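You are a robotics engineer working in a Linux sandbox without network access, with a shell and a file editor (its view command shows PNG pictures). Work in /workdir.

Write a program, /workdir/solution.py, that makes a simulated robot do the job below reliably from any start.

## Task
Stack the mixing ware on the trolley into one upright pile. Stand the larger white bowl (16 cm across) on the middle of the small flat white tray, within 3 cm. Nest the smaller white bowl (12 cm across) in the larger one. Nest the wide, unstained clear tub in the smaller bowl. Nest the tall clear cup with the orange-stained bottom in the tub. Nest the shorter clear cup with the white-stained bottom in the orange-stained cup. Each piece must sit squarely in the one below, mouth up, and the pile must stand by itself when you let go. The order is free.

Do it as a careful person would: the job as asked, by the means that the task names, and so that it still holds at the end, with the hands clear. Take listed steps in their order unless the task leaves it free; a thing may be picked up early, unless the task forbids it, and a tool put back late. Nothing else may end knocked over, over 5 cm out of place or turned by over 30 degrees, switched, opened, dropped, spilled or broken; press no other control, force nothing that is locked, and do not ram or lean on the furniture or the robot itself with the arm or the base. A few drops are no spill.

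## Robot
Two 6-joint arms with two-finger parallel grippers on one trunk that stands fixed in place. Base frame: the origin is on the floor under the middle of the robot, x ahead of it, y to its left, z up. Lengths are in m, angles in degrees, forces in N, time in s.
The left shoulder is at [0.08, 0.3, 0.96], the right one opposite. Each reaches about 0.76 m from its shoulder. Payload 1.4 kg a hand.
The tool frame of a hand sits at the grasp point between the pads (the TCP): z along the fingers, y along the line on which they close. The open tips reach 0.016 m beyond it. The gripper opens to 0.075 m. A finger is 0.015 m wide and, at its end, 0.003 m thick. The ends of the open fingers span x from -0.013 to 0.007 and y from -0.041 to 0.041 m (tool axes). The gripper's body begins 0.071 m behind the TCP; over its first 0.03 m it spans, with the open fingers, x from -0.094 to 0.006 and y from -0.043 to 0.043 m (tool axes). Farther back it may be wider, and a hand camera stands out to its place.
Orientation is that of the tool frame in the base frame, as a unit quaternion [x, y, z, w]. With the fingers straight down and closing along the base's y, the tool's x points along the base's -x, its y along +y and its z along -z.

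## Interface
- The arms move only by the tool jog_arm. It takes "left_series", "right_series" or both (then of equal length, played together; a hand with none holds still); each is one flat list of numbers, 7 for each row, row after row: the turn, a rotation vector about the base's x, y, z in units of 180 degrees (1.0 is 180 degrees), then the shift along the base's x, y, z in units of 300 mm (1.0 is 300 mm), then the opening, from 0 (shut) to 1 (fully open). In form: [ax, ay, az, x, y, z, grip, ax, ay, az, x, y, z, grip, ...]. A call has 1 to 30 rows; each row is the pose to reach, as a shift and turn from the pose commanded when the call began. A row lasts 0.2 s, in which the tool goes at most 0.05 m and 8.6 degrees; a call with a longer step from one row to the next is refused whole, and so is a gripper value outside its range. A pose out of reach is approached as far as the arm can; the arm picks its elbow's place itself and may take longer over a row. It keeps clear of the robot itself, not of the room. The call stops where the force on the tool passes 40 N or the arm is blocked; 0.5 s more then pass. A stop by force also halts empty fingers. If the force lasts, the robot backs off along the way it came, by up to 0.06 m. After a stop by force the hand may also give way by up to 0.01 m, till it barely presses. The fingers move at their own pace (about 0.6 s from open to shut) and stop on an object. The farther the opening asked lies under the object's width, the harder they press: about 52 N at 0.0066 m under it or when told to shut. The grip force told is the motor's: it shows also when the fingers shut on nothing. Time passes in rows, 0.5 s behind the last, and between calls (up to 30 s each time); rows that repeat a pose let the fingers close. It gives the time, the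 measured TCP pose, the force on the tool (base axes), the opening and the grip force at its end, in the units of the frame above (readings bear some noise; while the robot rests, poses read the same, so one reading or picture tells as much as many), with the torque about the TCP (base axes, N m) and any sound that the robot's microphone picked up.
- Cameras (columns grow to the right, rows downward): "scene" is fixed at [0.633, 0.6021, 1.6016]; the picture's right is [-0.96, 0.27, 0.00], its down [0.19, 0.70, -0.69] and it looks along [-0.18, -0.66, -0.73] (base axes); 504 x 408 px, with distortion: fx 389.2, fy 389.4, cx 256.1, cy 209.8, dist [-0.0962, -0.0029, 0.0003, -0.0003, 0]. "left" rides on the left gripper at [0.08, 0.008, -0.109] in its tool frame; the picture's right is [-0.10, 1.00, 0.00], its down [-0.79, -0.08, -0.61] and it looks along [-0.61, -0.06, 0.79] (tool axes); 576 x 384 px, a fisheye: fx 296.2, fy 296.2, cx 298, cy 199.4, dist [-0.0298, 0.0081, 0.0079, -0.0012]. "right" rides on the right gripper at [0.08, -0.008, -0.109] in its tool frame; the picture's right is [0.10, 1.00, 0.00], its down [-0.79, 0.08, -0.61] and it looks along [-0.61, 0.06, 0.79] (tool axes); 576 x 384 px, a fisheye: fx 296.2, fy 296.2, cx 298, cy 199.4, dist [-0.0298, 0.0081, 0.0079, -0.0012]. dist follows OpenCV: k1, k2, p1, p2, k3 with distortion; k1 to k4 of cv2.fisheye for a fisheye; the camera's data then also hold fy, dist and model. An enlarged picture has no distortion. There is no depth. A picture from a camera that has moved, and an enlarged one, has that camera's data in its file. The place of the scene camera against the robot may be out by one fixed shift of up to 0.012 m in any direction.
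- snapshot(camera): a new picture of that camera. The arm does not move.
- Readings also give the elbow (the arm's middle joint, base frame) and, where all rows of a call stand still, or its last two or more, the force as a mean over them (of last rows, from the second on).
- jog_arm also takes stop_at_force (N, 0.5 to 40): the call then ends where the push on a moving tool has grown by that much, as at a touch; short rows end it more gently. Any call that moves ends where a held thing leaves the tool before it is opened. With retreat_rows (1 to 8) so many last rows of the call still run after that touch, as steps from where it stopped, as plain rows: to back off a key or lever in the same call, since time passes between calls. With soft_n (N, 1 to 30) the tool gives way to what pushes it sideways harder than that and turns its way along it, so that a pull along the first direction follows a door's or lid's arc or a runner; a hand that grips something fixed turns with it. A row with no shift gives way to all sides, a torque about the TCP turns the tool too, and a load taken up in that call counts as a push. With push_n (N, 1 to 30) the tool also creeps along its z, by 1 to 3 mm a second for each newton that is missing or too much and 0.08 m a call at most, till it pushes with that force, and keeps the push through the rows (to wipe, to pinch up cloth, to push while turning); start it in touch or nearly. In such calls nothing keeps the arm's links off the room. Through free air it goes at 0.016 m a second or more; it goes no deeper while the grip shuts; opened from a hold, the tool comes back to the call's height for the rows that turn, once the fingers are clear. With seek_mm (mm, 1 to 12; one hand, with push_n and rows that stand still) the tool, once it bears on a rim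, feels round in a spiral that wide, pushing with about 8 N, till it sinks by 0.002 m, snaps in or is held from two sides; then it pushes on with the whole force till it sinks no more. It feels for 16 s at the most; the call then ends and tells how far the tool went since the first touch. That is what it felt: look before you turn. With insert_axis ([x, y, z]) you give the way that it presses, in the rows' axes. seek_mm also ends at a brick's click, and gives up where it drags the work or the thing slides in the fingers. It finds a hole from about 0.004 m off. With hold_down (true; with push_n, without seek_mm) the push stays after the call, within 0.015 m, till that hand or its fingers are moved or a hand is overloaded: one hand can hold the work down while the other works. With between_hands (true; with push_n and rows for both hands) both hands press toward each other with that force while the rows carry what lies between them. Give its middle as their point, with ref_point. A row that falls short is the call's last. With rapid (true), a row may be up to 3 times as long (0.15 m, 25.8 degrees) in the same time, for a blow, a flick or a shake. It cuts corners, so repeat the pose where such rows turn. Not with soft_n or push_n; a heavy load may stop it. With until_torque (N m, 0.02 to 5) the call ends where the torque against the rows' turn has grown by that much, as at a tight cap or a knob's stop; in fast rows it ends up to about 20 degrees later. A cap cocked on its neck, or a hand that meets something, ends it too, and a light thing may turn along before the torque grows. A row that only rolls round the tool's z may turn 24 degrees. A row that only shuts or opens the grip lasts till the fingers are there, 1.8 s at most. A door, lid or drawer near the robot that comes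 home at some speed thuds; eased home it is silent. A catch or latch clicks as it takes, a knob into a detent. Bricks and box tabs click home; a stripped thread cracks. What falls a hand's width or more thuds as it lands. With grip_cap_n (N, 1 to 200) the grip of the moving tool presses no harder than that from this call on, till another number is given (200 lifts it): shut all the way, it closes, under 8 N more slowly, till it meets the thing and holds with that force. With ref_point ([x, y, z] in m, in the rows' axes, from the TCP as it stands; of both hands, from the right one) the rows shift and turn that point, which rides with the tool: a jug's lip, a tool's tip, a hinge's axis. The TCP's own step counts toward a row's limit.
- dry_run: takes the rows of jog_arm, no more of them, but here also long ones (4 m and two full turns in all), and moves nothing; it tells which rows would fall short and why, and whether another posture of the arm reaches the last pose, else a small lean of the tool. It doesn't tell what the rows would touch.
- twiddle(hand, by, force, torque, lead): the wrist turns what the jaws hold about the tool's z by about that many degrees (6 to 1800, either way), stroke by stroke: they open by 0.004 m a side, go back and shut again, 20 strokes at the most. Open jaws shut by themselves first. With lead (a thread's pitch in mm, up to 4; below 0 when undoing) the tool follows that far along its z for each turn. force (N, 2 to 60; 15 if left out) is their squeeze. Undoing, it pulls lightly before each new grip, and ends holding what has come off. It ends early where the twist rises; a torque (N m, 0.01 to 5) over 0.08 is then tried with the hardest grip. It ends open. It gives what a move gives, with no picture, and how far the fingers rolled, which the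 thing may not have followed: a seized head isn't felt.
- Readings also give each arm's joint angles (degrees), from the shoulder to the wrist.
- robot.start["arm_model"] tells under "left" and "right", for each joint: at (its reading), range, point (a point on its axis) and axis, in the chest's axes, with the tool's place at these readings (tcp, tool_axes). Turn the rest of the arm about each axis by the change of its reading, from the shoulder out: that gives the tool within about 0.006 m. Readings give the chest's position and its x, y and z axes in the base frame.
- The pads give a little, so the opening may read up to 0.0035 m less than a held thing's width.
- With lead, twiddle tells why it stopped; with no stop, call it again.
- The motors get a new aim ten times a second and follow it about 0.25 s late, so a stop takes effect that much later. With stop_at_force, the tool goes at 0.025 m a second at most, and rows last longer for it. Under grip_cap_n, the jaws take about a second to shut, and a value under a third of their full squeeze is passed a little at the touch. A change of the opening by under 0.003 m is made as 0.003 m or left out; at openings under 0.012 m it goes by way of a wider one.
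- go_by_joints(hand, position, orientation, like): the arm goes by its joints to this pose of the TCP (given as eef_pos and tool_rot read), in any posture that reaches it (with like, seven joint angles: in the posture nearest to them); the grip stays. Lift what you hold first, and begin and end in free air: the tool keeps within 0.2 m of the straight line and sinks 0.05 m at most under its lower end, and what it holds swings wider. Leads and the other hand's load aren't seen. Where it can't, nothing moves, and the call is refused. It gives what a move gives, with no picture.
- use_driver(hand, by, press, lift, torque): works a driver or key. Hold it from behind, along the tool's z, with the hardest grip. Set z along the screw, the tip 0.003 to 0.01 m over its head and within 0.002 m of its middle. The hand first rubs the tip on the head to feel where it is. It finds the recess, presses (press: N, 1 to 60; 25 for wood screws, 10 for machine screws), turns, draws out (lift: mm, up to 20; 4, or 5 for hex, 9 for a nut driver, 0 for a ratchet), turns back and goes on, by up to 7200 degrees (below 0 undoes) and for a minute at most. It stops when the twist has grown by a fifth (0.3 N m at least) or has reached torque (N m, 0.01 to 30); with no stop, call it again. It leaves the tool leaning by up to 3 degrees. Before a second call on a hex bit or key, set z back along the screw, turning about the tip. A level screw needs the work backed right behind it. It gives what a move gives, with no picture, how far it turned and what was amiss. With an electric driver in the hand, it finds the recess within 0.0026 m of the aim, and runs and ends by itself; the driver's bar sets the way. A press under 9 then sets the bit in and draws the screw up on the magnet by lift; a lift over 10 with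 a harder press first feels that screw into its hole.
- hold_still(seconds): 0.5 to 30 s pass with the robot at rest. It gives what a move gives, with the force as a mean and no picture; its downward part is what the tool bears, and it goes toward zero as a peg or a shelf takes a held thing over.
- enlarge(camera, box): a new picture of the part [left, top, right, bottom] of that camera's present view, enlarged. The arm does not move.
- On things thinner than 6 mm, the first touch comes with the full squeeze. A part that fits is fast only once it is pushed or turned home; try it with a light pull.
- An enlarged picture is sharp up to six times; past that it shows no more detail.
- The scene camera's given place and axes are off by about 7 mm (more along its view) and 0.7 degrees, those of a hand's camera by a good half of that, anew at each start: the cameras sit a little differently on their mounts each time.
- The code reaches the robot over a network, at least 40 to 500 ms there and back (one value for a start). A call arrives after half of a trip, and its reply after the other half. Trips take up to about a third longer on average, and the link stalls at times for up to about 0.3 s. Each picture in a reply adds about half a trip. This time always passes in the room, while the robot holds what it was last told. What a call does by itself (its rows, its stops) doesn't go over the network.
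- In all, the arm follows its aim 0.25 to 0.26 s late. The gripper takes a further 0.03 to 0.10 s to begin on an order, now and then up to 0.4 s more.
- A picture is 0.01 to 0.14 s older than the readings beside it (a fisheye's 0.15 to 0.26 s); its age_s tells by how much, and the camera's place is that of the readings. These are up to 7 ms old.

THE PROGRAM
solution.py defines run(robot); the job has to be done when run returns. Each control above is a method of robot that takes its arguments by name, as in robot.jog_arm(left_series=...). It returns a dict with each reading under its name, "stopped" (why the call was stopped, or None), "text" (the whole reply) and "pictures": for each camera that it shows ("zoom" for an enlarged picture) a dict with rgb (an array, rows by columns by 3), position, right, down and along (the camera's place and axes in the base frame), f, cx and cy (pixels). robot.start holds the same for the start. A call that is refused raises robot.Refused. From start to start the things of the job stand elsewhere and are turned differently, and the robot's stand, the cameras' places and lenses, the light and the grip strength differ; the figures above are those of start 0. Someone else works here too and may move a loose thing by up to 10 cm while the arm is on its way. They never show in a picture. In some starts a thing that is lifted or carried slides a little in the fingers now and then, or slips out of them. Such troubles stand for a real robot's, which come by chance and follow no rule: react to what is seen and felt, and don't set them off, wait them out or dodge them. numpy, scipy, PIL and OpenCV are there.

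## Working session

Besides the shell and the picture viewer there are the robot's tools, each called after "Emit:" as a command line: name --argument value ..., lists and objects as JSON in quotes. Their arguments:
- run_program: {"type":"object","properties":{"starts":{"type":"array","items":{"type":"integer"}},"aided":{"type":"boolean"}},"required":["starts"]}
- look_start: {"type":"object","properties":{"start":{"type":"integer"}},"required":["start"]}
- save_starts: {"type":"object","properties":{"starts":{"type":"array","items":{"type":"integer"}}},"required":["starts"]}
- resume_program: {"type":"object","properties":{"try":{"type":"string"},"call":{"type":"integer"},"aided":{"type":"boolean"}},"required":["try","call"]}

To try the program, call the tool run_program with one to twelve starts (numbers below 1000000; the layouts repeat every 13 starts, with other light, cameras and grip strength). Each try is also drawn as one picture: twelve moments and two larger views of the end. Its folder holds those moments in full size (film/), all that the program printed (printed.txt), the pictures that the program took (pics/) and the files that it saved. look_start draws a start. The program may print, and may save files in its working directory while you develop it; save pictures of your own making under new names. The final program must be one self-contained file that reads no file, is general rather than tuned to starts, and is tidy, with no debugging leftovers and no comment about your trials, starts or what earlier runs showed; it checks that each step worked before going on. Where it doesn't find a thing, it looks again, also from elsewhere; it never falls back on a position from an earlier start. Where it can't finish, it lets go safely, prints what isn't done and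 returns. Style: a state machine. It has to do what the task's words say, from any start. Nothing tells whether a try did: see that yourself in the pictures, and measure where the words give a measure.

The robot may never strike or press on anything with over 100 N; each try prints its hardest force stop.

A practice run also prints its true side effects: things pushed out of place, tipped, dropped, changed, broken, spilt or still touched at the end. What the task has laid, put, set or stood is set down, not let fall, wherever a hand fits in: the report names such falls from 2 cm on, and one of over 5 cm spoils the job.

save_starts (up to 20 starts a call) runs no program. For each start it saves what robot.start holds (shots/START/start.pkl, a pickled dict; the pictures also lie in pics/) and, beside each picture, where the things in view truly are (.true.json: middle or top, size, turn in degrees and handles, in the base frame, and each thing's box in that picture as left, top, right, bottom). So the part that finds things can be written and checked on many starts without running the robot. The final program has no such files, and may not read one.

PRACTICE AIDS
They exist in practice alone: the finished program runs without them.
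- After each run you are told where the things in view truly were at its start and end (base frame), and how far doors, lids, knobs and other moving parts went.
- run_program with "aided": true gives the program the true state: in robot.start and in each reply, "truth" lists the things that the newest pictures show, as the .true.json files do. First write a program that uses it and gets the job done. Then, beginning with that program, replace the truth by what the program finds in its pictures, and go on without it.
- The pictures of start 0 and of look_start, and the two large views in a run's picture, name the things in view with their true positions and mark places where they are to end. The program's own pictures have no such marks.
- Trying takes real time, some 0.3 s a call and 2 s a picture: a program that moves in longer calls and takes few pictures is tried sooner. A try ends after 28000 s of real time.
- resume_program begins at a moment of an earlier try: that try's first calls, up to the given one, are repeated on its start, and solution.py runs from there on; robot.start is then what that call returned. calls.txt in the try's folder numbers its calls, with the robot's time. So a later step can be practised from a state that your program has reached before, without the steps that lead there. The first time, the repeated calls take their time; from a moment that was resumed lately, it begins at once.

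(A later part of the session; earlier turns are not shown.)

```bash
cd /workdir && sed -n 1,520p solution.py
```

```text
"""Stacks the mixing ware on the tray, bottom piece first.

Every piece is found by fitting its known outline to the edges in the pictures.
It is pinched by its rim, measured again in the hand, and lowered into its seat
while the cameras watch.  The job is run by the state machine in class Job.
"""
from contextlib import suppress

import cv2
import numpy as np
from scipy.spatial.transform import Rotation

TABLE_Z = 0.800
UP = np.array([0.0, 0.0, 1.0])
DEG = np.pi / 180


# ---------------------------------------------------------------- geometry

def unit(v):
    return v / np.maximum(np.linalg.norm(v, axis=-1, keepdims=True), 1e-12)


def rigid(shift=(0, 0, 0), turn=(0, 0, 0)):
    """Poses (4 x 4) from shifts and rotation vectors; leading axes broadcast."""
    shift, turn = np.broadcast_arrays(np.asarray(shift, float), np.asarray(turn, float))
    pose = np.zeros(shift.shape[:-1] + (4, 4))
    pose[..., :3, :3] = Rotation.from_rotvec(turn.reshape(-1, 3).copy()).as_matrix().reshape(turn.shape + (3,))
    pose[..., :3, 3] = shift
    pose[..., 3, 3] = 1
    return pose


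def inverse(pose):
    return np.linalg.inv(pose)


def apply(pose, points):
    return points @ np.swapaxes(pose[..., :3, :3], -1, -2) + pose[..., None, :3, 3]


def shifted(pose, shift):
    """The pose moved along the base's axes."""
    return rigid(shift) @ pose


def difference(start, goal):
    """Shift and rotation vector, in the base's axes, that lead from start to goal."""
    turn = goal[..., :3, :3] @ np.swapaxes(start[..., :3, :3], -1, -2)
    vector = Rotation.from_matrix(turn.reshape(-1, 3, 3)).as_rotvec().reshape(turn.shape[:-1])
    return goal[..., :3, 3] - start[..., :3, 3], vector


def advanced(pose, shift, turn):
    """The pose shifted, and turned about its own origin, in the base's axes."""
    out = rigid(turn=turn) @ pose
    out[..., :3, 3] = pose[..., :3, 3] + shift
    return out


def between(start, goal, parts):
    """Poses on the straight way from start to goal; parts run from 0 to 1."""
    shift, turn = difference(start, goal)
    parts = np.asarray(parts, float)[..., None]
    return advanced(start[..., None, :, :], shift[..., None, :] * parts, turn[..., None, :] * parts)


def lean_of(pose):
    """Angle between a pose's z and the vertical."""
    return np.arccos(np.clip(pose[2, 2], -1, 1))


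def yaw_of(pose):
    return np.arctan2(pose[1, 0], pose[0, 0])


def grid(*axes):
    return np.stack(np.meshgrid(*axes, indexing="ij"), -1).reshape(-1, len(axes))


class Frame:
    """A believed pose that hangs on another frame, or on the room."""

    def __init__(self, local=None, parent=None, shape=None):
        self.local = np.eye(4) if local is None else local
        self.parent = parent
        self.shape = shape

    @property
    def pose(self):
        return self.local if self.parent is None else self.parent.pose @ self.local

    @property
    def place(self):
        return self.pose[:3, 3]

    @property
    def middle(self):
        return apply(self.pose, self.shape.middle[None])[0]

    @property
    def lowest(self):
        return apply(self.pose, self.shape.hull)[:, 2].min()

    def hang_on(self, parent):
        self.local = self.pose if parent is None else inverse(parent.pose) @ self.pose
        self.parent = parent


# ------------------------------------------------------------------ shapes

class Vessel:
    """A round thing with its origin under the middle of its foot.

    wall: (radius, height) from foot to rim.  rings: further visible circles as
    (radius, height, where seen): "outside", "inside" the mouth, or "always".
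    It shows its colour over the lowest part of its height.
    """

    def __init__(self, name, wall, rings, colour, part=1.0):
        self.name, self.colour = name, colour
        self.wall = np.array(wall, float)
        self.radius, self.height = self.wall[-1]
        self.rings = [(self.radius, self.height, "always"), *rings]
        self.curve = np.polynomial.Polynomial.fit(self.wall[:, 1], self.wall[:, 0], len(wall) - 1).convert()
        self.slope = self.curve.deriv()
        self.middle = UP * self.height / 2
        self.hull = self.circles(10, np.array([0, 0.5, 1]))
        self.coloured = self.circles(8, np.array([0.1, 0.5, 0.9]) * part) * (0.75, 0.75, 1)

    def circles(self, count, parts):
        """Points round the wall at parts of its height."""
        angle, z = grid(np.arange(count) * 2 * np.pi / count, parts * self.height).T
        return np.stack([self.curve(z) * np.cos(angle), self.curve(z) * np.sin(angle), z], -1)

    def outline(self, eye, count):
        """Points, tangents and visibility of the edges that an eye sees."""
        far = max(np.hypot(eye[0], eye[1]), 1e-6)
        angles = (np.arange(count) + 0.5) * 2 * np.pi / count
        cos, sin = np.cos(angles), np.sin(angles)
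        points, tangents, seen = [], [], []
        for r, z, where in self.rings:
            points.append(np.stack([r * cos, r * sin, np.full(count, z)], -1))
            tangents.append(np.stack([-sin, cos, np.zeros(count)], -1))
            if where == "outside":
                seen.append(far * cos - r - self.slope(z) * (eye[2] - z) > 0.02 * far)
            elif where == "inside":
                part = (self.height - z) / max(eye[2] - z, 1e-6)
                seen.append(np.hypot(r * cos + (far - r * cos) * part, r * sin * (1 - part)) < self.radius - 0.002)
            else:
                seen.append(np.ones(count, bool))
        steps = int(count * self.height / (2 * np.pi * self.radius))
        z = (np.arange(steps) + 0.5) * self.height / steps
        cos = (self.curve(z) + self.slope(z) * (eye[2] - z)) / far
        grazed = np.abs(cos) < 0.995
        if len(self.wall) > 2:
            levels = np.linspace(0.004, self.height - 0.002, 30)
            limit = np.minimum.accumulate((self.curve(levels) + self.slope(levels) * (eye[2] - levels)) / far)
            cos = np.cos(np.linspace(0.05, 1.7, count // 4))
            z, grazed = np.interp(-cos, -limit, levels), (cos < limit[0]) & (cos > limit[-1])
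        cos = np.clip(cos, -0.999, 0.999)
        for side in (1, -1):
            sin = side * np.sqrt(1 - cos * cos)
            flank = np.stack([self.curve(z) * cos, self.curve(z) * sin, z], -1)
            normal = np.stack([cos, sin, -self.slope(z)], -1)
            points.append(flank)
            tangents.append(unit(np.cross(normal, np.array([far, 0, eye[2]]) - flank)))
            seen.append(grazed)
        facing = rigid(turn=UP * np.arctan2(eye[1], eye[0]))[:3, :3].T
        seen = np.concatenate(seen)
        return np.vstack(points)[seen] @ facing, np.vstack(tangents)[seen] @ facing

    def hides(self, eye, points):
        """Which points lie behind the wall or the floor for an eye above the rim."""
        levels = np.linspace(0, self.height, 6)[:, None]
        parts = np.clip((levels - points[:, 2]) / np.maximum(eye[2] - points[:, 2], 1e-6), 0, 1)
        passed = points + parts[..., None] * (eye - points)
        inside = np.hypot(passed[..., 0], passed[..., 1]) < self.curve(np.clip(passed[..., 2], 0, self.height))
        return (points[:, 2] < self.height) & inside.any(0) & ~(inside.all(0) & (points[:, 2] > 0))

    def leaning(self):
        """Poses tipped every way about its middle."""
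        tilt, way = grid(np.array([10, 22, 34]) * DEG, np.arange(0, 360, 24) * DEG).T[..., None]
        return rigid(self.middle, tilt * np.hstack([np.cos(way), np.sin(way), 0 * way])) @ rigid(-self.middle)

    def lying(self):
        """Poses on its side, pointing every way, with its middle over the origin."""
        flare = np.arctan2(self.radius - self.wall[0, 0], self.height)
        pose = rigid(UP * self.wall[0, 0] * np.cos(flare), (0, np.pi / 2 - flare, 0))
        pose[0, 3] = -self.height / 2
        return rigid(turn=UP * np.arange(0, 360, 12)[:, None] * DEG) @ pose


class Lines:
    """A thing whose edges are fixed chains of straight lines."""

    def __init__(self, name, chains, colour):
        self.name, self.colour = name, colour
        self.starts = np.vstack([np.array(chain)[:-1] for chain in chains])
        self.ends = np.vstack([np.array(chain)[1:] for chain in chains])
        self.middle = self.starts.mean(0)
        self.hull = self.starts
        self.coloured = self.middle + 0.8 * (np.vstack([self.starts, (self.starts + self.ends) / 2]) - self.middle)

    def outline(self, eye, count):
        steps = max(2, 2 * count // len(self.starts))
        parts = (np.arange(steps)[:, None, None] + 0.5) / steps
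        points = self.starts + parts * (self.ends - self.starts)
        tangents = np.broadcast_to(unit(self.ends - self.starts), points.shape)
        return points.reshape(-1, 3), tangents.reshape(-1, 3)


BOWL = Vessel("larger bowl", [(0.0568, 0), (0.0795, 0.051)],
              [(0.0568, 0, "outside"), (0.0562, 0.002, "inside")], "white")
DISH = Vessel("smaller bowl", [(0.0253, 0), (0.0483, 0.015), (0.0556, 0.030), (0.060, 0.045)], [], "white")
TUB = Vessel("clear tub", [(0.0466, 0), (0.0645, 0.101)], [(0.0452, 0.0025, "always")], "grey")
TALL = Vessel("orange-stained cup", [(0.0344, 0), (0.0467, 0.140)],
              [(0.0344, 0, "outside"), (0.0411, 0.0763, "always")], "orange", 0.2)
SHORT = Vessel("white-stained cup", [(0.0313, 0), (0.0427, 0.110)],
               [(0.0313, 0, "outside"), (0.0364, 0.049, "always")], "grey")
TIN = Vessel("brush tin", [(0.045, 0), (0.045, 0.125)], [(0.045, 0, "outside")], "black")
TRAY = Lines("tray", [[(0.1 * x, 0.07 * y, 0.008) for x, y in ((1, 1), (1, -1), (-1, -1), (-1, 1), (1, 1))]], "white")
FINGER_EDGES = [[(-0.0283, 0.0375, -0.0158), (-0.0064, 0.0375, 0.0136), (0.0054, 0.0375, 0.0154)],
                [(0.0063, 0.0402, 0.0154), (0.0061, 0.0453, -0.0114), (0.0048, 0.0544, -0.0299)]]
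FINGERS = Lines("open fingers", [np.array(edge) * (1, side, 1) for edge in FINGER_EDGES for side in (1, -1)], "black")
SHORT_RIM = Lines("rim", [apply(rigid(turn=UP * np.arange(0, 361, 10)[:, None] * DEG),
                                np.array([[SHORT.radius, 0, SHORT.height]]))[:, 0]], "grey")
WARE = [BOWL, DISH, TUB, TALL, SHORT]
OPAQUE = [BOWL, DISH, TIN]


# ------------------------------------------------------------------ vision

def camera_pose(picture):
    """The pose that a picture's data give for its camera, made exactly square."""
    pose = np.eye(4)
    axes = np.column_stack([picture["right"], picture["down"], picture["along"]])
    pose[:3, :3] = Rotation.from_matrix(axes).as_matrix()
    pose[:3, 3] = picture["position"]
    return pose


def sample(image, pixels):
    """Bilinear values of an image at pixels (..., 2); zero outside it."""
    flat = pixels.reshape(-1, pixels.shape[-2], 2).astype(np.float32)
    return cv2.remap(image, flat, None, cv2.INTER_LINEAR).reshape(*pixels.shape[:-1], -1)


def behind_balls(eye, points, centres, radii):
    """Which points are hidden from an eye by balls (..., n, 3)."""
    balls = centres - eye
    along = balls @ unit(points - eye).T
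    miss = (balls ** 2).sum(-1)[..., None] - along ** 2
    return ((miss < radii[:, None] ** 2) & (along > 0) & (along < np.linalg.norm(points - eye, axis=-1))).any(-2)


class View:
    """One picture, tied to the frame of the camera that took it.

    What lies behind the opaque things, or behind the balls that stand for the arms, does not show in it.
    """

    def __init__(self, picture, camera, opaque=(), balls=np.zeros((0, 4))):
        self.picture, self.camera, self.opaque, self.balls = picture, camera, opaque, balls
        self.size = np.array(picture["rgb"].shape[1::-1])
        lab = cv2.cvtColor(picture["rgb"].astype(np.float32) / 255, cv2.COLOR_RGB2Lab)
        self.lab = cv2.GaussianBlur(lab, (0, 0), 0.8)
        self.dx = cv2.Sobel(self.lab, -1, 1, 0, scale=1 / 8)
        self.dy = cv2.Sobel(self.lab, -1, 0, 1, scale=1 / 8)
        xx, yy, xy = (self.dx ** 2).sum(2), (self.dy ** 2).sum(2), (self.dx * self.dy).sum(2)
        self.grain = float(np.clip(np.sqrt(np.percentile(xx + yy, 25)), 0.25, 1.0))
        self.directions = np.dstack([xx - yy, 2 * xy]) / (xx + yy + (3 * self.grain) ** 2)[..., None]
        self.blurred = {}

    def pixels(self, points):
        """Where points, given in the camera's frame, appear."""
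        x, y, z = points[..., 0], points[..., 1], points[..., 2]
        k = self.picture.get("dist")
        if self.picture.get("model") == "fisheye":
            r = np.hypot(x, y) + 1e-9
            angle = np.minimum(np.arctan2(r, z), 1.5)
            a2 = angle * angle
            scale = angle * (1 + a2 * (k[0] + a2 * (k[1] + a2 * (k[2] + a2 * k[3])))) / r
            u, v = x * scale, y * scale
        else:
            z = np.maximum(z, 1e-3)
            u, v = x / z, y / z
            if k is not None:
                r2 = np.minimum(u * u + v * v, 1.5)
                scale = 1 + r2 * (k[0] + r2 * (k[1] + r2 * k[4]))
                u, v = (u * scale + 2 * k[2] * u * v + k[3] * (r2 + 2 * u * u),
                        v * scale + 2 * k[3] * u * v + k[2] * (r2 + 2 * v * v))
        f = self.picture["f"]
        return np.stack([self.picture["cx"] + f * u, self.picture["cy"] + self.picture.get("fy", f) * v], -1)

    def pixels_of(self, points):
        """Where points, given in the base frame, appear."""
        return self.pixels(apply(inverse(self.camera.pose), np.atleast_2d(points)))

    def shows(self, pixels, border=4):
        return ((pixels > border) & (pixels < self.size - 1 - border)).all(-1)

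    def hidden(self, thing, local):
        """Which points of a thing are hidden by the arms or by other things."""
        eye, points = self.camera.place, apply(thing.pose, local)
        hidden = behind_balls(eye, points, self.balls[:, :3], self.balls[:, 3])
        for other in self.opaque:
            if other is not thing:
                seen = apply(inverse(other.pose), np.vstack([eye, points]))
                hidden |= other.shape.hides(seen[0], seen[1:])
        return hidden

    def agreement(self, pixels, normals, blur):
        """How well the picture's edges run across the normals: -1 to 1 for each pixel."""
        if blur not in self.blurred:
            self.blurred[blur] = cv2.GaussianBlur(self.directions, (0, 0), blur)
        found = sample(self.blurred[blur], pixels)
        nx, ny = normals[..., 0], normals[..., 1]
        return found[..., 0] * (nx * nx - ny * ny) + found[..., 1] * 2 * nx * ny

    def nearest_edges(self, pixels, normals, reach):
        """For each pixel: the offset along its normal to the likeliest edge, and that edge's clarity."""
        offsets = np.arange(-reach - 0.5, reach + 0.51, 0.5)
        along = normals[:, ::-1] * (1, -1)
        strip = (pixels[:, None, None] + offsets[:, None, None] * normals[:, None, None]
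                 + np.arange(-2, 3)[:, None] * along[:, None, None]).reshape(len(pixels), -1, 2)
        dx, dy = (sample(d, strip).reshape(len(pixels), len(offsets), 5, 3).mean(2) for d in (self.dx, self.dy))
        across = np.linalg.norm(dx * normals[:, None, :1] + dy * normals[:, None, 1:], axis=-1)
        askew = np.linalg.norm(dx * along[:, None, :1] + dy * along[:, None, 1:], axis=-1)
        clarity = np.maximum(across ** 2 - 4 * askew ** 2, 0) / (across ** 2 + (1.5 * self.grain) ** 2)
        before, here, after = across[:, :-2], across[:, 1:-1], across[:, 2:]
        merit = ((here >= before) & (here > after)) * clarity[:, 1:-1] * here / (here + 2)
        merit = merit * np.exp(-0.5 * (offsets[1:-1] / (0.6 * reach)) ** 2)
        best = np.arange(len(pixels)), merit.argmax(1)
        bend = before[best] - 2 * here[best] + after[best] - 1e-9
        offset = offsets[1:-1][best[1]] + 0.25 * np.clip((before[best] - after[best]) / bend, -1, 1)
        return offset, (merit[best] > 0) * clarity[:, 1:-1][best]


class Trace:
    """The outline of a thing as one view should show it."""

    def __init__(self, view, thing, count):
        self.view, self.thing = view, thing
        relative = self.relative()
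        local, tangents = thing.shape.outline(inverse(relative)[:3, 3], count)
        points = apply(relative, local)
        pixels = view.pixels(points)
        along = unit(view.pixels(apply(relative, local + 1e-4 * tangents)) - pixels)
        shown = view.shows(pixels) & (points[:, 2] > 0.02) & ~view.hidden(thing, local)
        self.share = shown.mean()
        self.local, self.points, self.pixels = local[shown], points[shown], pixels[shown]
        self.normals = along[shown, ::-1] * (-1, 1)

    def relative(self):
        return inverse(self.view.camera.pose) @ self.thing.pose

    def support(self):
        """The part of the shown outline that lies on edges of the picture; less if little of it shows."""
        if not len(self.pixels):
            return 0.0
        offset, clarity = self.view.nearest_edges(self.pixels, self.normals, 2)
        return float(np.mean(clarity * (np.abs(offset) < 1.5)) * min(1, self.share / 0.4))


class Doubt:
    """How far a frame may be off: a spread for the shift along and the turn about its own axes."""

    def __init__(self, frame, shift, turn, pivot=(0, 0, 0)):
        self.frame = frame
        spread = np.r_[np.broadcast_to(shift, 3), np.broadcast_to(turn, 3)]
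        self.open = spread > 0
        self.spread = spread[self.open]
        self.before, self.after = frame.local @ rigid(pivot), rigid(-np.asarray(pivot, float))

    def set(self, values):
        step = np.zeros(6)
        step[self.open] = values
        self.frame.local = self.before @ rigid(step[:3], step[3:]) @ self.after


class Fit:
    """Moves doubted frames until the outlines of things lie on the edges in the views."""

    def __init__(self, sights, doubts):
        self.sights, self.doubts = sights, doubts
        self.spread = np.concatenate([doubt.spread for doubt in doubts])
        self.values = np.zeros(len(self.spread))
        self.random = np.random.default_rng(0)

    def set(self, values):
        ends = np.cumsum([len(doubt.spread) for doubt in self.doubts])
        for doubt, part in zip(self.doubts, np.split(values, ends[:-1])):
            doubt.set(part)

    def undo(self):
        self.values = np.zeros(len(self.spread))
        self.set(self.values)

    def linearise(self, count):
        """The traces, how their points move with each value, and how far across the outline that is."""
        traces = [Trace(view, thing, count) for view, thing in self.sights]
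        traces = [trace for trace in traces if len(trace.pixels)]
        moved = []
        for step in 1e-5 * np.eye(len(self.values)):
            self.set(self.values + step)
            moved.append([apply(trace.relative(), trace.local) for trace in traces])
        self.set(self.values)
        rates, across = [], []
        for trace, points in zip(traces, map(np.array, zip(*moved))):
            rates.append((points - trace.points) / 1e-5)
            across.append(((trace.view.pixels(points) - trace.pixels) * trace.normals).sum(-1).T / 1e-5)
        return traces, rates, across

    def search(self):
        """Coarse to fine: tries many values and keeps those whose outlines agree best."""
        for stage in range(3):
            traces, rates, across = self.linearise(36)
            if not traces:
                return
            across = np.vstack(across)
            stiffness = across.T @ across / len(across)
            if stage == 0:
                wide = np.sqrt(np.diag(stiffness) @ self.spread ** 2)
                blur = float(np.clip(np.round(wide / 5), 1, 5))
                steps = self.random.normal(size=(4000, len(self.values))) * self.spread * 1.2
                leaders = np.zeros((1, len(self.values)))
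            else:
                spread = np.linalg.inv(stiffness / (0.7 * blur) ** 2 + np.diag(2 / self.spread ** 2))
                steps = self.random.multivariate_normal(0 * self.values, spread, 2000, method="cholesky")
                blur = max(1.0, np.floor(blur * 0.6))
            steps[:len(leaders)] = 0
            steps += leaders[np.arange(len(steps)) % len(leaders)]
            total = sum(trace.view.agreement(trace.view.pixels(trace.points + np.tensordot(steps, rate, 1)),
                                             trace.normals, blur).sum(1) for trace, rate in zip(traces, rates))
            total = total / len(across) - 0.001 * (((self.values + steps) / self.spread) ** 2).sum(1)
            leaders = steps[np.argsort(-total)[:10 if stage == 0 else 4]]
            self.values = self.values + leaders[0]
            leaders = leaders - leaders[0]
            self.set(self.values)

    def polish(self, reaches=(4, 4, 3, 3, 2, 2, 2)):
        """Robust least squares on the edges next to the outlines."""
        prior = np.diag(1 / self.spread ** 2)
        for reach in reaches:
            traces, _, across = self.linearise(72)
            if not traces:
                return
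            across = np.vstack(across)
            offset, clarity = np.hstack([t.view.nearest_edges(t.pixels, t.normals, reach) for t in traces])
            step = np.zeros(len(self.values))
            for _ in range(5):
                weight = clarity / (1 + ((offset - across @ step) / (0.4 * reach)) ** 2) ** 2 / 1.5 ** 2
                weighted = across.T * weight
                step = np.linalg.solve(weighted @ across + prior, weighted @ offset - prior @ self.values)
            self.values = self.values + step
            self.set(self.values)

    def solve(self):
        self.search()
        self.polish()
        return self


def support(view, thing):
    return Trace(view, thing, 72).support()


def colour_maps(view):
    """How grey, white, black and orange each pixel is next to the trolley's wood: 0 to 1."""
    rgb = cv2.GaussianBlur(view.picture["rgb"].astype(np.float32), (0, 0), 1.0)
    warmth = (rgb[..., 0] - rgb[..., 2]) / (rgb.sum(2) + 10)
    light = view.lab[..., 0]
    wooden = (warmth > 0.16) & (light > 20)
    if wooden.mean() < 0.02:
        wooden = warmth >= np.percentile(warmth, 98)
    warmth, light = warmth / np.median(warmth[wooden]), light / np.median(light[wooden])
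    black = np.clip((0.6 - light) / 0.2, 0, 1)
    return {"grey": np.clip((0.9 - warmth) / 0.25, 0, 1) * (1 - black),
            "white": np.clip((0.6 - warmth) / 0.25, 0, 1) * np.clip((light - 0.8) / 0.3, 0, 1),
            "black": black,
            "orange": np.clip((warmth - 1.15) / 0.2, 0, 1) * (1 - black)}


def candidates(view, shape, orientations, taken, count=5):
    """The poses, best first, at which a shape's outline and colour match a view.

    orientations: poses on the origin, to be shifted all over the trolley's top.
    taken: the places (x, y) of other things.
    """
    spots = grid(np.arange(-4, 4.1) * 0.005, np.arange(-4, 4.1) * 0.005, [0])
    to_camera = inverse(view.camera.pose)
    steps = spots @ to_camera[:3, :3].T
    colour = colour_maps(view)[shape.colour]
    pixel = np.linalg.norm(view.camera.place - (0.55, 0, TABLE_Z)) / view.picture["f"]
    blur = float(np.clip(np.round(0.002 / pixel), 1, 4))
    found = []
    for tile in grid(np.arange(0.27, 0.93, 0.045), np.arange(-0.50, 0.56, 0.045), [TABLE_Z]):
        if not view.shows(view.pixels_of(tile), -15).all():
            continue
        free = np.ones(len(spots), bool)
        for place in taken:
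            free &= np.linalg.norm(tile[:2] + spots[:, :2] - place, axis=1) > 0.075
        for orientation in orientations if free.any() else ():
            pose = shifted(orientation, tile)
            trace = Trace(view, Frame(pose, shape=shape), 28)
            if trace.share < 0.4:
                continue
            edges = view.agreement(view.pixels(trace.points + steps[:, None]), trace.normals, blur).mean(1)
            fill = sample(colour, view.pixels(apply(to_camera @ pose, shape.coloured) + steps[:, None])).mean((1, 2))
            scores = free * (edges * np.sqrt(trace.share) + 0.3 * fill)
            found.append((scores.max(), shifted(pose, spots[scores.argmax()])))
    best = []
    for _, pose in sorted(found, key=lambda entry: -entry[0]):
        if all(np.linalg.norm(apply(pose - other, shape.middle[None])) > 0.025 for other in best):
            best.append(pose)
            if len(best) == count:
                break
    return best
```

Emit:
run_program --starts '[300,301,302,303,304,305,306,307,308,309,310,311]' --aided false

```text
start 300: the program ran to its end; ended at 202 s after 223 calls; force stops 0; side effects: none; picture: runs/028_start300/film.png
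truly, at the start (base frame, m): mixing bowl middle [0.67, 0.038, 0.826], turned 84.0 degrees; mixing tray middle [0.48, 0.0, 0.806], turned 90.0 degrees; weighing dish middle [0.47, 0.2, 0.823], turned 90.0 degrees; clear tub middle [0.47, -0.18, 0.85], turned 90.0 degrees; mixing cup middle [0.629, -0.13, 0.87], turned -31.0 degrees; mixing cup middle [0.685, 0.205, 0.855], turned -35.0 degrees; flat brush middle [0.367, -0.376, 0.805], turned 94.0 degrees; flat brush middle [0.411, 0.336, 0.912], turned -96.0 degrees; round brush middle [0.432, 0.331, 0.906], turned -94.0 degrees; flat brush middle [0.422, 0.338, 0.896], turned -95.0 degrees; paint tube middle [0.498, -0.284, 0.812], turned 173.0 degrees; flat brush middle [0.443, 0.336, 0.898], turned -93.0 degrees; flat brush middle [0.454, 0.335, 0.905], turned -92.0 degrees; paint tube middle [0.5, -0.364, 0.812], turned -171.0 degrees; brush tin middle [0.434, 0.353, 0.862], turned 90.0 degrees; paint tube middle [0.532, -0.442, 0.812], turned -173.0 degrees
truly, at the end (base frame, m): mixing bowl middle [0.478, 0.001, 0.838], turned 85.0 degrees; mixing tray middle [0.48, 0.0, 0.806], turned 90.0 degrees; weighing dish middle [0.479, 0.001, 0.839], turned 92.0 degrees; clear tub middle [0.478, 0.001, 0.889], turned 129.0 degrees; mixing cup middle [0.479, -0.005, 0.913], turned -20.0 degrees; mixing cup middle [0.479, -0.005, 0.917], turned -56.0 degrees; flat brush middle [0.411, 0.336, 0.912], turned -96.0 degrees; round brush middle [0.432, 0.331, 0.906], turned -94.0 degrees; flat brush middle [0.422, 0.338, 0.896], turned -95.0 degrees; flat brush middle [0.443, 0.336, 0.898], turned -93.0 degrees; flat brush middle [0.454, 0.335, 0.905], turned -92.0 degrees; brush tin middle [0.434, 0.353, 0.862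], turned 90.0 degrees; flat brush middle [0.367, -0.376, 0.805], turned 94.0 degrees; paint tube middle [0.498, -0.284, 0.812], turned 173.0 degrees; paint tube middle [0.5, -0.364, 0.812], turned -171.0 degrees; paint tube middle [0.532, -0.442, 0.812], turned -173.0 degrees
Done: the pile stands 0.1 cm from the middle of the tray.

start 301: the simulator could not run this start; take another

start 302: the program ran to its end; ended at 207 s after 214 calls; force stops 0; side effects: none; picture: runs/028_start302/film.png
truly, at the start (base frame, m): mixing bowl middle [0.71, 0.0, 0.826], turned 90.0 degrees; mixing tray middle [0.416, -0.005, 0.806], turned 164.0 degrees; weighing dish middle [0.428, 0.178, 0.823], turned 100.0 degrees; clear tub middle [0.52, -0.18, 0.85], turned 90.0 degrees; mixing cup middle [0.66, -0.16, 0.87], turned 90.0 degrees; mixing cup middle [0.702, 0.236, 0.855], turned -94.0 degrees; flat brush middle [0.417, -0.376, 0.805], turned 94.0 degrees; flat brush middle [0.461, 0.336, 0.912], turned -96.0 degrees; paint tube middle [0.548, -0.284, 0.812], turned 173.0 degrees; flat brush middle [0.472, 0.338, 0.896], turned -95.0 degrees; paint tube middle [0.55, -0.364, 0.812], turned -171.0 degrees; round brush middle [0.482, 0.331, 0.906], turned -94.0 degrees; brush tin middle [0.484, 0.353, 0.862], turned 90.0 degrees; flat brush middle [0.493, 0.336, 0.898], turned -93.0 degrees; flat brush middle [0.504, 0.335, 0.905], turned -92.0 degrees; paint tube middle [0.582, -0.442, 0.812], turned -173.0 degrees
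truly, at the end (base frame, m): mixing bowl middle [0.416, -0.005, 0.838], turned 91.0 degrees; mixing tray middle [0.416, -0.005, 0.806], turned 164.0 degrees; weighing dish middle [0.418, -0.008, 0.839], turned 100.0 degrees; clear tub middle [0.418, -0.008, 0.889], turned 119.0 degrees; mixing cup middle [0.419, -0.007, 0.912], turned 93.0 degrees; mixing cup middle [0.419, -0.007, 0.917], turned -123.0 degrees; flat brush middle [0.461, 0.336, 0.912], turned -96.0 degrees; flat brush middle [0.472, 0.338, 0.896], turned -95.0 degrees; round brush middle [0.482, 0.331, 0.906], turned -94.0 degrees; flat brush middle [0.493, 0.336, 0.898], turned -93.0 degrees; flat brush middle [0.504, 0.335, 0.905], turned -92.0 degrees; brush tin middle [0.484, 0.353, 0.862], turned 90.0 degrees; flat brush middle [0.417, -0.376, 0.805], turned 94.0 degrees; paint tube middle [0.548, -0.284, 0.812], turned 173.0 degrees; paint tube middle [0.55, -0.364, 0.812], turned -171.0 degrees
Done: the pile stands 0.2 cm from the middle of the tray.

start 303: the program ran to its end; ended at 204 s after 227 calls; force stops 0; side effects: none; picture: runs/028_start303/film.png
truly, at the start (base frame, m): mixing bowl middle [0.633, 0.056, 0.826], turned 162.0 degrees; mixing tray middle [0.36, 0.069, 0.806], turned -162.0 degrees; weighing dish middle [0.42, 0.25, 0.823], turned 90.0 degrees; clear tub middle [0.42, -0.13, 0.85], turned 90.0 degrees; mixing cup middle [0.56, -0.11, 0.87], turned 90.0 degrees; mixing cup middle [0.649, 0.309, 0.855], turned -129.0 degrees; paint tube middle [0.45, -0.314, 0.812], turned -171.0 degrees; paint tube middle [0.448, -0.234, 0.812], turned 173.0 degrees; flat brush middle [0.317, -0.326, 0.805], turned 94.0 degrees; flat brush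 middle [0.404, 0.385, 0.905], turned -92.0 degrees; flat brush middle [0.393, 0.386, 0.898], turned -93.0 degrees; paint tube middle [0.482, -0.392, 0.812], turned -173.0 degrees; round brush middle [0.382, 0.381, 0.906], turned -94.0 degrees; brush tin middle [0.384, 0.403, 0.862], turned 90.0 degrees; flat brush middle [0.361, 0.386, 0.912], turned -96.0 degrees; paint tube middle [0.504, -0.47, 0.812], turned 151.0 degrees
truly, at the end (base frame, m): mixing bowl middle [0.36, 0.069, 0.838], turned 161.0 degrees; mixing tray middle [0.36, 0.069, 0.806], turned -162.0 degrees; weighing dish middle [0.362, 0.069, 0.839], turned 62.0 degrees; clear tub middle [0.361, 0.069, 0.889], turned 90.0 degrees; mixing cup middle [0.362, 0.072, 0.912], turned 126.0 degrees; mixing cup middle [0.362, 0.071, 0.917], turned -162.0 degrees; flat brush middle [0.361, 0.386, 0.912], turned -96.0 degrees; round brush middle [0.382, 0.381, 0.906], turned -94.0 degrees; flat brush middle [0.372, 0.388, 0.896], turned -95.0 degrees; flat brush middle [0.404, 0.385, 0.905], turned -92.0 degrees; flat brush middle [0.393, 0.386, 0.898], turned -93.0 degrees; brush tin middle [0.384, 0.403, 0.862], turned 90.0 degrees; flat brush middle [0.317, -0.326, 0.805], turned 94.0 degrees; paint tube middle [0.45, -0.314, 0.812], turned -171.0 degrees; paint tube middle [0.448, -0.234, 0.812], turned 173.0 degrees; paint tube middle [0.482, -0.392, 0.812], turned -173.0 degrees
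Done: the pile stands 0.0 cm from the middle of the tray.

start 304: the program ran to its end; ended at 183 s after 199 calls; force stops 0; side effects: none; picture: runs/028_start304/film.png
truly, at the start (base frame, m): mixing bowl middle [0.628, 0.028, 0.826], turned -94.0 degrees; mixing tray middle [0.345, -0.015, 0.806], turned -173.0 degrees; weighing dish middle [0.382, 0.156, 0.823], turned 83.0 degrees; clear tub middle [0.42, -0.18, 0.85], turned 90.0 degrees; mixing cup middle [0.582, -0.136, 0.87], turned -99.0 degrees; mixing cup middle [0.687, 0.174, 0.855], turned 7.0 degrees; paint tube middle [0.448, -0.284, 0.812], turned 173.0 degrees; flat brush middle [0.404, 0.335, 0.905], turned -92.0 degrees; paint tube middle [0.45, -0.364, 0.812], turned -171.0 degrees; flat brush middle [0.393, 0.336, 0.898], turned -93.0 degrees; round brush middle [0.382, 0.331, 0.906], turned -94.0 degrees; brush tin middle [0.384, 0.353, 0.862], turned 90.0 degrees; flat brush middle [0.372, 0.338, 0.896], turned -95.0 degrees; flat brush middle [0.317, -0.376, 0.805], turned 94.0 degrees; flat brush middle [0.361, 0.336, 0.912], turned -96.0 degrees; paint tube middle [0.482, -0.442, 0.812], turned -173.0 degrees
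truly, at the end (base frame, m): mixing bowl middle [0.342, -0.017, 0.838], turned -90.0 degrees; mixing tray middle [0.345, -0.015, 0.806], turned -173.0 degrees; weighing dish middle [0.343, -0.016, 0.839], turned 65.0 degrees; clear tub middle [0.343, -0.016, 0.889], turned 110.0 degrees; mixing cup middle [0.345, -0.017, 0.912], turned -107.0 degrees; mixing cup middle [0.345, -0.017, 0.917], turned 1.0 degrees; flat brush middle [0.361, 0.336, 0.912], turned -96.0 degrees; round brush middle [0.382, 0.331, 0.906], turned -94.0 degrees; flat brush middle [0.372, 0.338, 0.896], turned -95.0 degrees; flat brush middle [0.404, 0.335, 0.905], turned -92.0 degrees; flat brush middle [0.393, 0.336, 0.898], turned -93.0 degrees; brush tin middle [0.384, 0.353, 0.862], turned 90.0 degrees; flat brush middle [0.317, -0.376, 0.805], turned 94.0 degrees; paint tube middle [0.448, -0.284, 0.812], turned 173.0 degrees; paint tube middle [0.45, -0.364, 0.812], turned -171.0 degrees; paint tube middle [0.482, -0.442, 0.812], turned -173.0 degrees
Done: the pile stands 0.3 cm from the middle of the tray.

start 305: the program ran to its end; ended at 209 s after 210 calls; force stops 0; side effects: none; picture: runs/028_start305/film.png
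truly, at the start (base frame, m): mixing bowl middle [0.721, 0.092, 0.826], turned 124.0 degrees; mixing tray middle [0.463, 0.095, 0.806], turned -2.0 degrees; weighing dish middle [0.47, 0.25, 0.823], turned 90.0 degrees; clear tub middle [0.47, -0.13, 0.85], turned 90.0 degrees; mixing cup middle [0.61, -0.11, 0.87], turned 90.0 degrees; mixing cup middle [0.726, 0.266, 0.855], turned -168.0 degrees; flat brush middle [0.367, -0.326, 0.805], turned 94.0 degrees; paint tube middle [0.5, -0.314, 0.812], turned -171.0 degrees; flat brush middle [0.411, 0.386, 0.912], turned -96.0 degrees; paint tube middle [0.498, -0.234, 0.812], turned 173.0 degrees; flat brush middle [0.422, 0.388, 0.896], turned -95.0 degrees; round brush middle [0.432, 0.381, 0.906], turned -94.0 degrees; flat brush middle [0.443, 0.386, 0.898], turned -93.0 degrees; brush tin middle [0.434, 0.403, 0.862], turned 90.0 degrees; flat brush middle [0.454, 0.385, 0.905], turned -92.0 degrees; paint tube middle [0.532, -0.392, 0.812], turned -173.0 degrees
truly, at the end (base frame, m): mixing bowl middle [0.462, 0.094, 0.838], turned 124.0 degrees; mixing tray middle [0.463, 0.095, 0.806], turned -2.0 degrees; weighing dish middle [0.463, 0.093, 0.839], turned 62.0 degrees; clear tub middle [0.463, 0.093, 0.889], turned 88.0 degrees; mixing cup middle [0.464, 0.093, 0.912], turned 130.0 degrees; mixing cup middle [0.464, 0.093, 0.917], turned -158.0 degrees; flat brush middle [0.411, 0.386, 0.912], turned -96.0 degrees; round brush middle [0.432, 0.381, 0.906], turned -94.0 degrees; flat brush middle [0.422, 0.388, 0.896], turned -95.0 degrees; flat brush middle [0.443, 0.386, 0.898], turned -93.0 degrees; flat brush middle [0.454, 0.385, 0.905], turned -92.0 degrees; flat brush middle [0.367, -0.326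, 0.805], turned 94.0 degrees; brush tin middle [0.434, 0.403, 0.862], turned 90.0 degrees; paint tube middle [0.5, -0.314, 0.812], turned -171.0 degrees; paint tube middle [0.498, -0.234, 0.812], turned 173.0 degrees; paint tube middle [0.532, -0.392, 0.812], turned -173.0 degrees
Done: the pile stands 0.1 cm from the middle of the tray.

start 306: the program ran to its end; ended at 278 s after 232 calls; force stops 0; side effects: none; picture: runs/028_start306/film.png
truly, at the start (base frame, m): mixing bowl middle [0.734, 0.033, 0.826], turned -85.0 degrees; mixing tray middle [0.494, 0.016, 0.806], turned -163.0 degrees; weighing dish middle [0.52, 0.2, 0.823], turned 90.0 degrees; clear tub middle [0.52, -0.18, 0.85], turned 90.0 degrees; mixing cup middle [0.66, -0.16, 0.87], turned 90.0 degrees; mixing cup middle [0.705, 0.218, 0.855], turned -113.0 degrees; flat brush middle [0.417, -0.376, 0.805], turned 94.0 degrees; flat brush middle [0.461, 0.336, 0.912], turned -96.0 degrees; paint tube middle [0.548, -0.284, 0.812], turned 173.0 degrees; flat brush middle [0.472, 0.338, 0.896], turned -95.0 degrees; paint tube middle [0.55, -0.364, 0.812], turned -171.0 degrees; round brush middle [0.482, 0.331, 0.906], turned -94.0 degrees; brush tin middle [0.484, 0.353, 0.862], turned 90.0 degrees; flat brush middle [0.493, 0.336, 0.898], turned -93.0 degrees; flat brush middle [0.504, 0.335, 0.905], turned -92.0 degrees; paint tube middle [0.582, -0.442, 0.812], turned -173.0 degrees
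truly, at the end (base frame, m): mixing bowl middle [0.493, 0.016, 0.838], turned -85.0 degrees; mixing tray middle [0.494, 0.016, 0.806], turned -163.0 degrees; weighing dish middle [0.493, 0.015, 0.839], turned 92.0 degrees; clear tub middle [0.493, 0.015, 0.889], turned 120.0 degrees; mixing cup middle [0.492, 0.018, 0.912], turned 122.0 degrees; mixing cup middle [0.492, 0.017, 0.917], turned -130.0 degrees; flat brush middle [0.461, 0.336, 0.912], turned -96.0 degrees; flat brush middle [0.472, 0.338, 0.896], turned -95.0 degrees; round brush middle [0.482, 0.331, 0.906], turned -94.0 degrees; flat brush middle [0.493, 0.336, 0.898], turned -93.0 degrees; flat brush middle [0.504, 0.335, 0.905], turned -92.0 degrees; flat brush middle [0.417, -0.376, 0.805], turned 94.0 degrees; brush tin middle [0.484, 0.353, 0.862], turned 90.0 degrees; paint tube middle [0.548, -0.284, 0.812], turned 173.0 degrees; paint tube middle [0.55, -0.364, 0.812], turned -171.0 degrees
Done: the pile stands 0.0 cm from the middle of the tray.

start 307: the program ran to its end; ended at 221 s after 211 calls; force stops 0; side effects: none; picture: runs/028_start307/film.png
truly, at the start (base frame, m): mixing bowl middle [0.705, 0.023, 0.826], turned 173.0 degrees; mixing tray middle [0.411, -0.023, 0.806], turned -177.0 degrees; weighing dish middle [0.476, 0.181, 0.823], turned -9.0 degrees; clear tub middle [0.52, -0.18, 0.85], turned 90.0 degrees; mixing cup middle [0.66, -0.16, 0.87], turned 90.0 degrees; mixing cup middle [0.676, 0.209, 0.855], turned -119.0 degrees; flat brush middle [0.417, -0.376, 0.805], turned 94.0 degrees; flat brush middle [0.461, 0.336, 0.912], turned -96.0 degrees; paint tube middle [0.548, -0.284, 0.812], turned 173.0 degrees; paint tube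 middle [0.55, -0.364, 0.812], turned -171.0 degrees; round brush middle [0.482, 0.331, 0.906], turned -94.0 degrees; brush tin middle [0.484, 0.353, 0.862], turned 90.0 degrees; flat brush middle [0.493, 0.336, 0.898], turned -93.0 degrees; flat brush middle [0.504, 0.335, 0.905], turned -92.0 degrees; paint tube middle [0.582, -0.442, 0.812], turned -173.0 degrees; paint tube middle [0.604, -0.52, 0.812], turned 151.0 degrees
truly, at the end (base frame, m): mixing bowl middle [0.408, -0.024, 0.838], turned 174.0 degrees; mixing tray middle [0.411, -0.023, 0.806], turned -177.0 degrees; weighing dish middle [0.408, -0.025, 0.839], turned 2.0 degrees; clear tub middle [0.408, -0.025, 0.889], turned 90.0 degrees; mixing cup middle [0.408, -0.021, 0.912], turned 89.0 degrees; mixing cup middle [0.408, -0.021, 0.917], turned -127.0 degrees; flat brush middle [0.461, 0.336, 0.912], turned -96.0 degrees; flat brush middle [0.472, 0.338, 0.896], turned -95.0 degrees; round brush middle [0.482, 0.331, 0.906], turned -94.0 degrees; flat brush middle [0.493, 0.336, 0.898], turned -93.0 degrees; flat brush middle [0.504, 0.335, 0.905], turned -92.0 degrees; brush tin middle [0.484, 0.353, 0.862], turned 90.0 degrees; flat brush middle [0.417, -0.376, 0.805], turned 94.0 degrees; paint tube middle [0.548, -0.284, 0.812], turned 173.0 degrees; paint tube middle [0.55, -0.364, 0.812], turned -171.0 degrees
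Done: the pile stands 0.2 cm from the middle of the tray.

start 308: the program ran to its end; ended at 270 s after 239 calls; force stops 0; side effects: none; picture: runs/028_start308/film.png
truly, at the start (base frame, m): mixing bowl middle [0.684, 0.07, 0.826], turned -86.0 degrees; mixing tray middle [0.444, 0.074, 0.806], turned -92.0 degrees; weighing dish middle [0.47, 0.25, 0.823], turned 90.0 degrees; clear tub middle [0.47, -0.13, 0.85], turned 90.0 degrees; mixing cup middle [0.614, -0.077, 0.87], turned 88.0 degrees; mixing cup middle [0.637, 0.26, 0.855], turned -59.0 degrees; flat brush middle [0.367, -0.326, 0.805], turned 94.0 degrees; paint tube middle [0.5, -0.314, 0.812], turned -171.0 degrees; flat brush middle [0.411, 0.386, 0.912], turned -96.0 degrees; paint tube middle [0.498, -0.234, 0.812], turned 173.0 degrees; flat brush middle [0.422, 0.388, 0.896], turned -95.0 degrees; round brush middle [0.432, 0.381, 0.906], turned -94.0 degrees; flat brush middle [0.443, 0.386, 0.898], turned -93.0 degrees; brush tin middle [0.434, 0.403, 0.862], turned 90.0 degrees; flat brush middle [0.454, 0.385, 0.905], turned -92.0 degrees; paint tube middle [0.532, -0.392, 0.812], turned -173.0 degrees
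truly, at the end (base frame, m): mixing bowl middle [0.444, 0.074, 0.838], turned -86.0 degrees; mixing tray middle [0.444, 0.074, 0.806], turned -92.0 degrees; weighing dish middle [0.447, 0.077, 0.839], turned 31.0 degrees; clear tub middle [0.447, 0.077, 0.889], turned 100.0 degrees; mixing cup middle [0.452, 0.078, 0.912], turned 116.0 degrees; mixing cup middle [0.452, 0.078, 0.917], turned -100.0 degrees; flat brush middle [0.411, 0.386, 0.912], turned -96.0 degrees; round brush middle [0.432, 0.381, 0.906], turned -94.0 degrees; flat brush middle [0.422, 0.388, 0.896], turned -95.0 degrees; flat brush middle [0.443, 0.386, 0.898], turned -93.0 degrees; flat brush middle [0.454, 0.385, 0.905], turned -92.0 degrees; flat brush middle [0.367, -0.326, 0.805], turned 94.0 degrees; brush tin middle [0.434, 0.403, 0.862], turned 90.0 degrees; paint tube middle [0.5, -0.314, 0.812], turned -171.0 degrees; paint tube middle [0.498, -0.234, 0.812], turned 173.0 degrees; paint tube middle [0.532, -0.392, 0.812], turned -173.0 degrees
Done: the pile stands 0.1 cm from the middle of the tray.

start 309: the program ran to its end; ended at 227 s after 209 calls; force stops 0; side effects: none; picture: runs/028_start309/film.png
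truly, at the start (base frame, m): mixing bowl middle [0.582, -0.003, 0.826], turned -77.0 degrees; mixing tray middle [0.381, 0.009, 0.806], turned -88.0 degrees; weighing dish middle [0.429, 0.19, 0.823], turned -91.0 degrees; clear tub middle [0.42, -0.18, 0.85], turned 90.0 degrees; mixing cup middle [0.56, -0.16, 0.87], turned 90.0 degrees; mixing cup middle [0.584, 0.163, 0.855], turned -88.0 degrees; paint tube middle [0.448, -0.284, 0.812], turned 173.0 degrees; flat brush middle [0.404, 0.335, 0.905], turned -92.0 degrees; paint tube middle [0.45, -0.364, 0.812], turned -171.0 degrees; flat brush middle [0.393, 0.336, 0.898], turned -93.0 degrees; round brush middle [0.382, 0.331, 0.906], turned -94.0 degrees; brush tin middle [0.384, 0.353, 0.862], turned 90.0 degrees; flat brush middle [0.372, 0.338, 0.896], turned -95.0 degrees; flat brush middle [0.317, -0.376, 0.805], turned 94.0 degrees; flat brush middle [0.361, 0.336, 0.912], turned -96.0 degrees; paint tube middle [0.482, -0.442, 0.812], turned -173.0 degrees
truly, at the end (base frame, m): mixing bowl middle [0.379, 0.008, 0.838], turned -88.0 degrees; mixing tray middle [0.381, 0.009, 0.806], turned -88.0 degrees; weighing dish middle [0.381, 0.007, 0.839], turned -90.0 degrees; clear tub middle [0.381, 0.007, 0.889], turned 109.0 degrees; mixing cup middle [0.382, 0.009, 0.912], turned 123.0 degrees; mixing cup middle [0.382, 0.009, 0.917], turned -93.0 degrees; flat brush middle [0.361, 0.336, 0.912], turned -96.0 degrees; round brush middle [0.382, 0.331, 0.906], turned -94.0 degrees; flat brush middle [0.372, 0.338, 0.896], turned -95.0 degrees; flat brush middle [0.404, 0.335, 0.905], turned -92.0 degrees; flat brush middle [0.393, 0.336, 0.898], turned -93.0 degrees; brush tin middle [0.384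, 0.353, 0.862], turned 90.0 degrees; flat brush middle [0.317, -0.376, 0.805], turned 94.0 degrees; paint tube middle [0.448, -0.284, 0.812], turned 173.0 degrees; paint tube middle [0.45, -0.364, 0.812], turned -171.0 degrees; paint tube middle [0.482, -0.442, 0.812], turned -173.0 degrees
Done: the pile stands 0.3 cm from the middle of the tray.

start 310: the program ran to its end; ended at 228 s after 242 calls; force stops 0; side effects: none; picture: runs/028_start310/film.png
truly, at the start (base frame, m): mixing bowl middle [0.714, 0.017, 0.826], turned 95.0 degrees; mixing tray middle [0.486, 0.008, 0.806], turned 23.0 degrees; weighing dish middle [0.536, 0.194, 0.823], turned -90.0 degrees; clear tub middle [0.52, -0.18, 0.85], turned 90.0 degrees; mixing cup middle [0.66, -0.16, 0.87], turned 90.0 degrees; mixing cup middle [0.725, 0.188, 0.855], turned -110.0 degrees; flat brush middle [0.417, -0.376, 0.805], turned 94.0 degrees; flat brush middle [0.461, 0.336, 0.912], turned -96.0 degrees; paint tube middle [0.548, -0.284, 0.812], turned 173.0 degrees; paint tube middle [0.55, -0.364, 0.812], turned -171.0 degrees; round brush middle [0.482, 0.331, 0.906], turned -94.0 degrees; brush tin middle [0.484, 0.353, 0.862], turned 90.0 degrees; flat brush middle [0.493, 0.336, 0.898], turned -93.0 degrees; flat brush middle [0.504, 0.335, 0.905], turned -92.0 degrees; paint tube middle [0.582, -0.442, 0.812], turned -173.0 degrees; paint tube middle [0.604, -0.52, 0.812], turned 151.0 degrees
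truly, at the end (base frame, m): mixing bowl middle [0.485, 0.005, 0.838], turned 106.0 degrees; mixing tray middle [0.486, 0.008, 0.806], turned 23.0 degrees; weighing dish middle [0.487, 0.006, 0.839], turned -87.0 degrees; clear tub middle [0.487, 0.006, 0.889], turned 110.0 degrees; mixing cup middle [0.488, 0.008, 0.912], turned 95.0 degrees; mixing cup middle [0.489, 0.008, 0.936], turned -146.0 degrees; flat brush middle [0.461, 0.336, 0.912], turned -96.0 degrees; flat brush middle [0.472, 0.338, 0.896], turned -95.0 degrees; round brush middle [0.482, 0.331, 0.906], turned -94.0 degrees; flat brush middle [0.493, 0.336, 0.898], turned -93.0 degrees; flat brush middle [0.504, 0.335, 0.905], turned -92.0 degrees; brush tin middle [0.484, 0.353, 0.862], turned 90.0 degrees; flat brush middle [0.417, -0.376, 0.805], turned 94.0 degrees; paint tube middle [0.548, -0.284, 0.812], turned 173.0 degrees; paint tube middle [0.55, -0.364, 0.812], turned -171.0 degrees
Done: the pile stands 0.2 cm from the middle of the tray.

start 311: the program ran to its end; ended at 211 s after 208 calls; force stops 0; side effects: none; picture: runs/028_start311/film.png
truly, at the start (base frame, m): mixing bowl middle [0.657, 0.081, 0.826], turned 4.0 degrees; mixing tray middle [0.428, 0.117, 0.806], turned -15.0 degrees; weighing dish middle [0.506, 0.282, 0.823], turned 0.0 degrees; clear tub middle [0.47, -0.08, 0.85], turned 90.0 degrees; mixing cup middle [0.61, -0.06, 0.87], turned 90.0 degrees; mixing cup middle [0.659, 0.224, 0.855], turned -5.0 degrees; flat brush middle [0.367, -0.276, 0.805], turned 94.0 degrees; paint tube middle [0.5, -0.264, 0.812], turned -171.0 degrees; round brush middle [0.432, 0.431, 0.906], turned -94.0 degrees; flat brush middle [0.411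, 0.436, 0.912], turned -96.0 degrees; flat brush middle [0.422, 0.438, 0.896], turned -95.0 degrees; flat brush middle [0.443, 0.436, 0.898], turned -93.0 degrees; flat brush middle [0.454, 0.435, 0.905], turned -92.0 degrees; paint tube middle [0.532, -0.342, 0.812], turned -173.0 degrees; brush tin middle [0.434, 0.453, 0.862], turned 90.0 degrees; paint tube middle [0.498, -0.184, 0.812], turned 173.0 degrees
truly, at the end (base frame, m): mixing bowl middle [0.428, 0.116, 0.838], turned 5.0 degrees; mixing tray middle [0.428, 0.117, 0.806], turned -14.0 degrees; weighing dish middle [0.429, 0.116, 0.839], turned -60.0 degrees; clear tub middle [0.429, 0.115, 0.889], turned 70.0 degrees; mixing cup middle [0.431, 0.113, 0.912], turned 117.0 degrees; mixing cup middle [0.431, 0.113, 0.917], turned 9.0 degrees; flat brush middle [0.411, 0.436, 0.912], turned -96.0 degrees; round brush middle [0.432, 0.431, 0.906], turned -94.0 degrees; flat brush middle [0.422, 0.438, 0.896], turned -95.0 degrees; flat brush middle [0.443, 0.436, 0.898], turned -93.0 degrees; flat brush middle [0.454, 0.435, 0.905], turned -92.0 degrees; flat brush middle [0.367, -0.276, 0.805], turned 94.0 degrees; brush tin middle [0.434, 0.453, 0.862], turned 90.0 degrees; paint tube middle [0.5, -0.264, 0.812], turned -171.0 degrees; paint tube middle [0.498, -0.184, 0.812], turned 173.0 degrees; paint tube middle [0.532, -0.342, 0.812], turned -173.0 degrees
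Done: the pile stands 0.1 cm from the middle of the tray.
```

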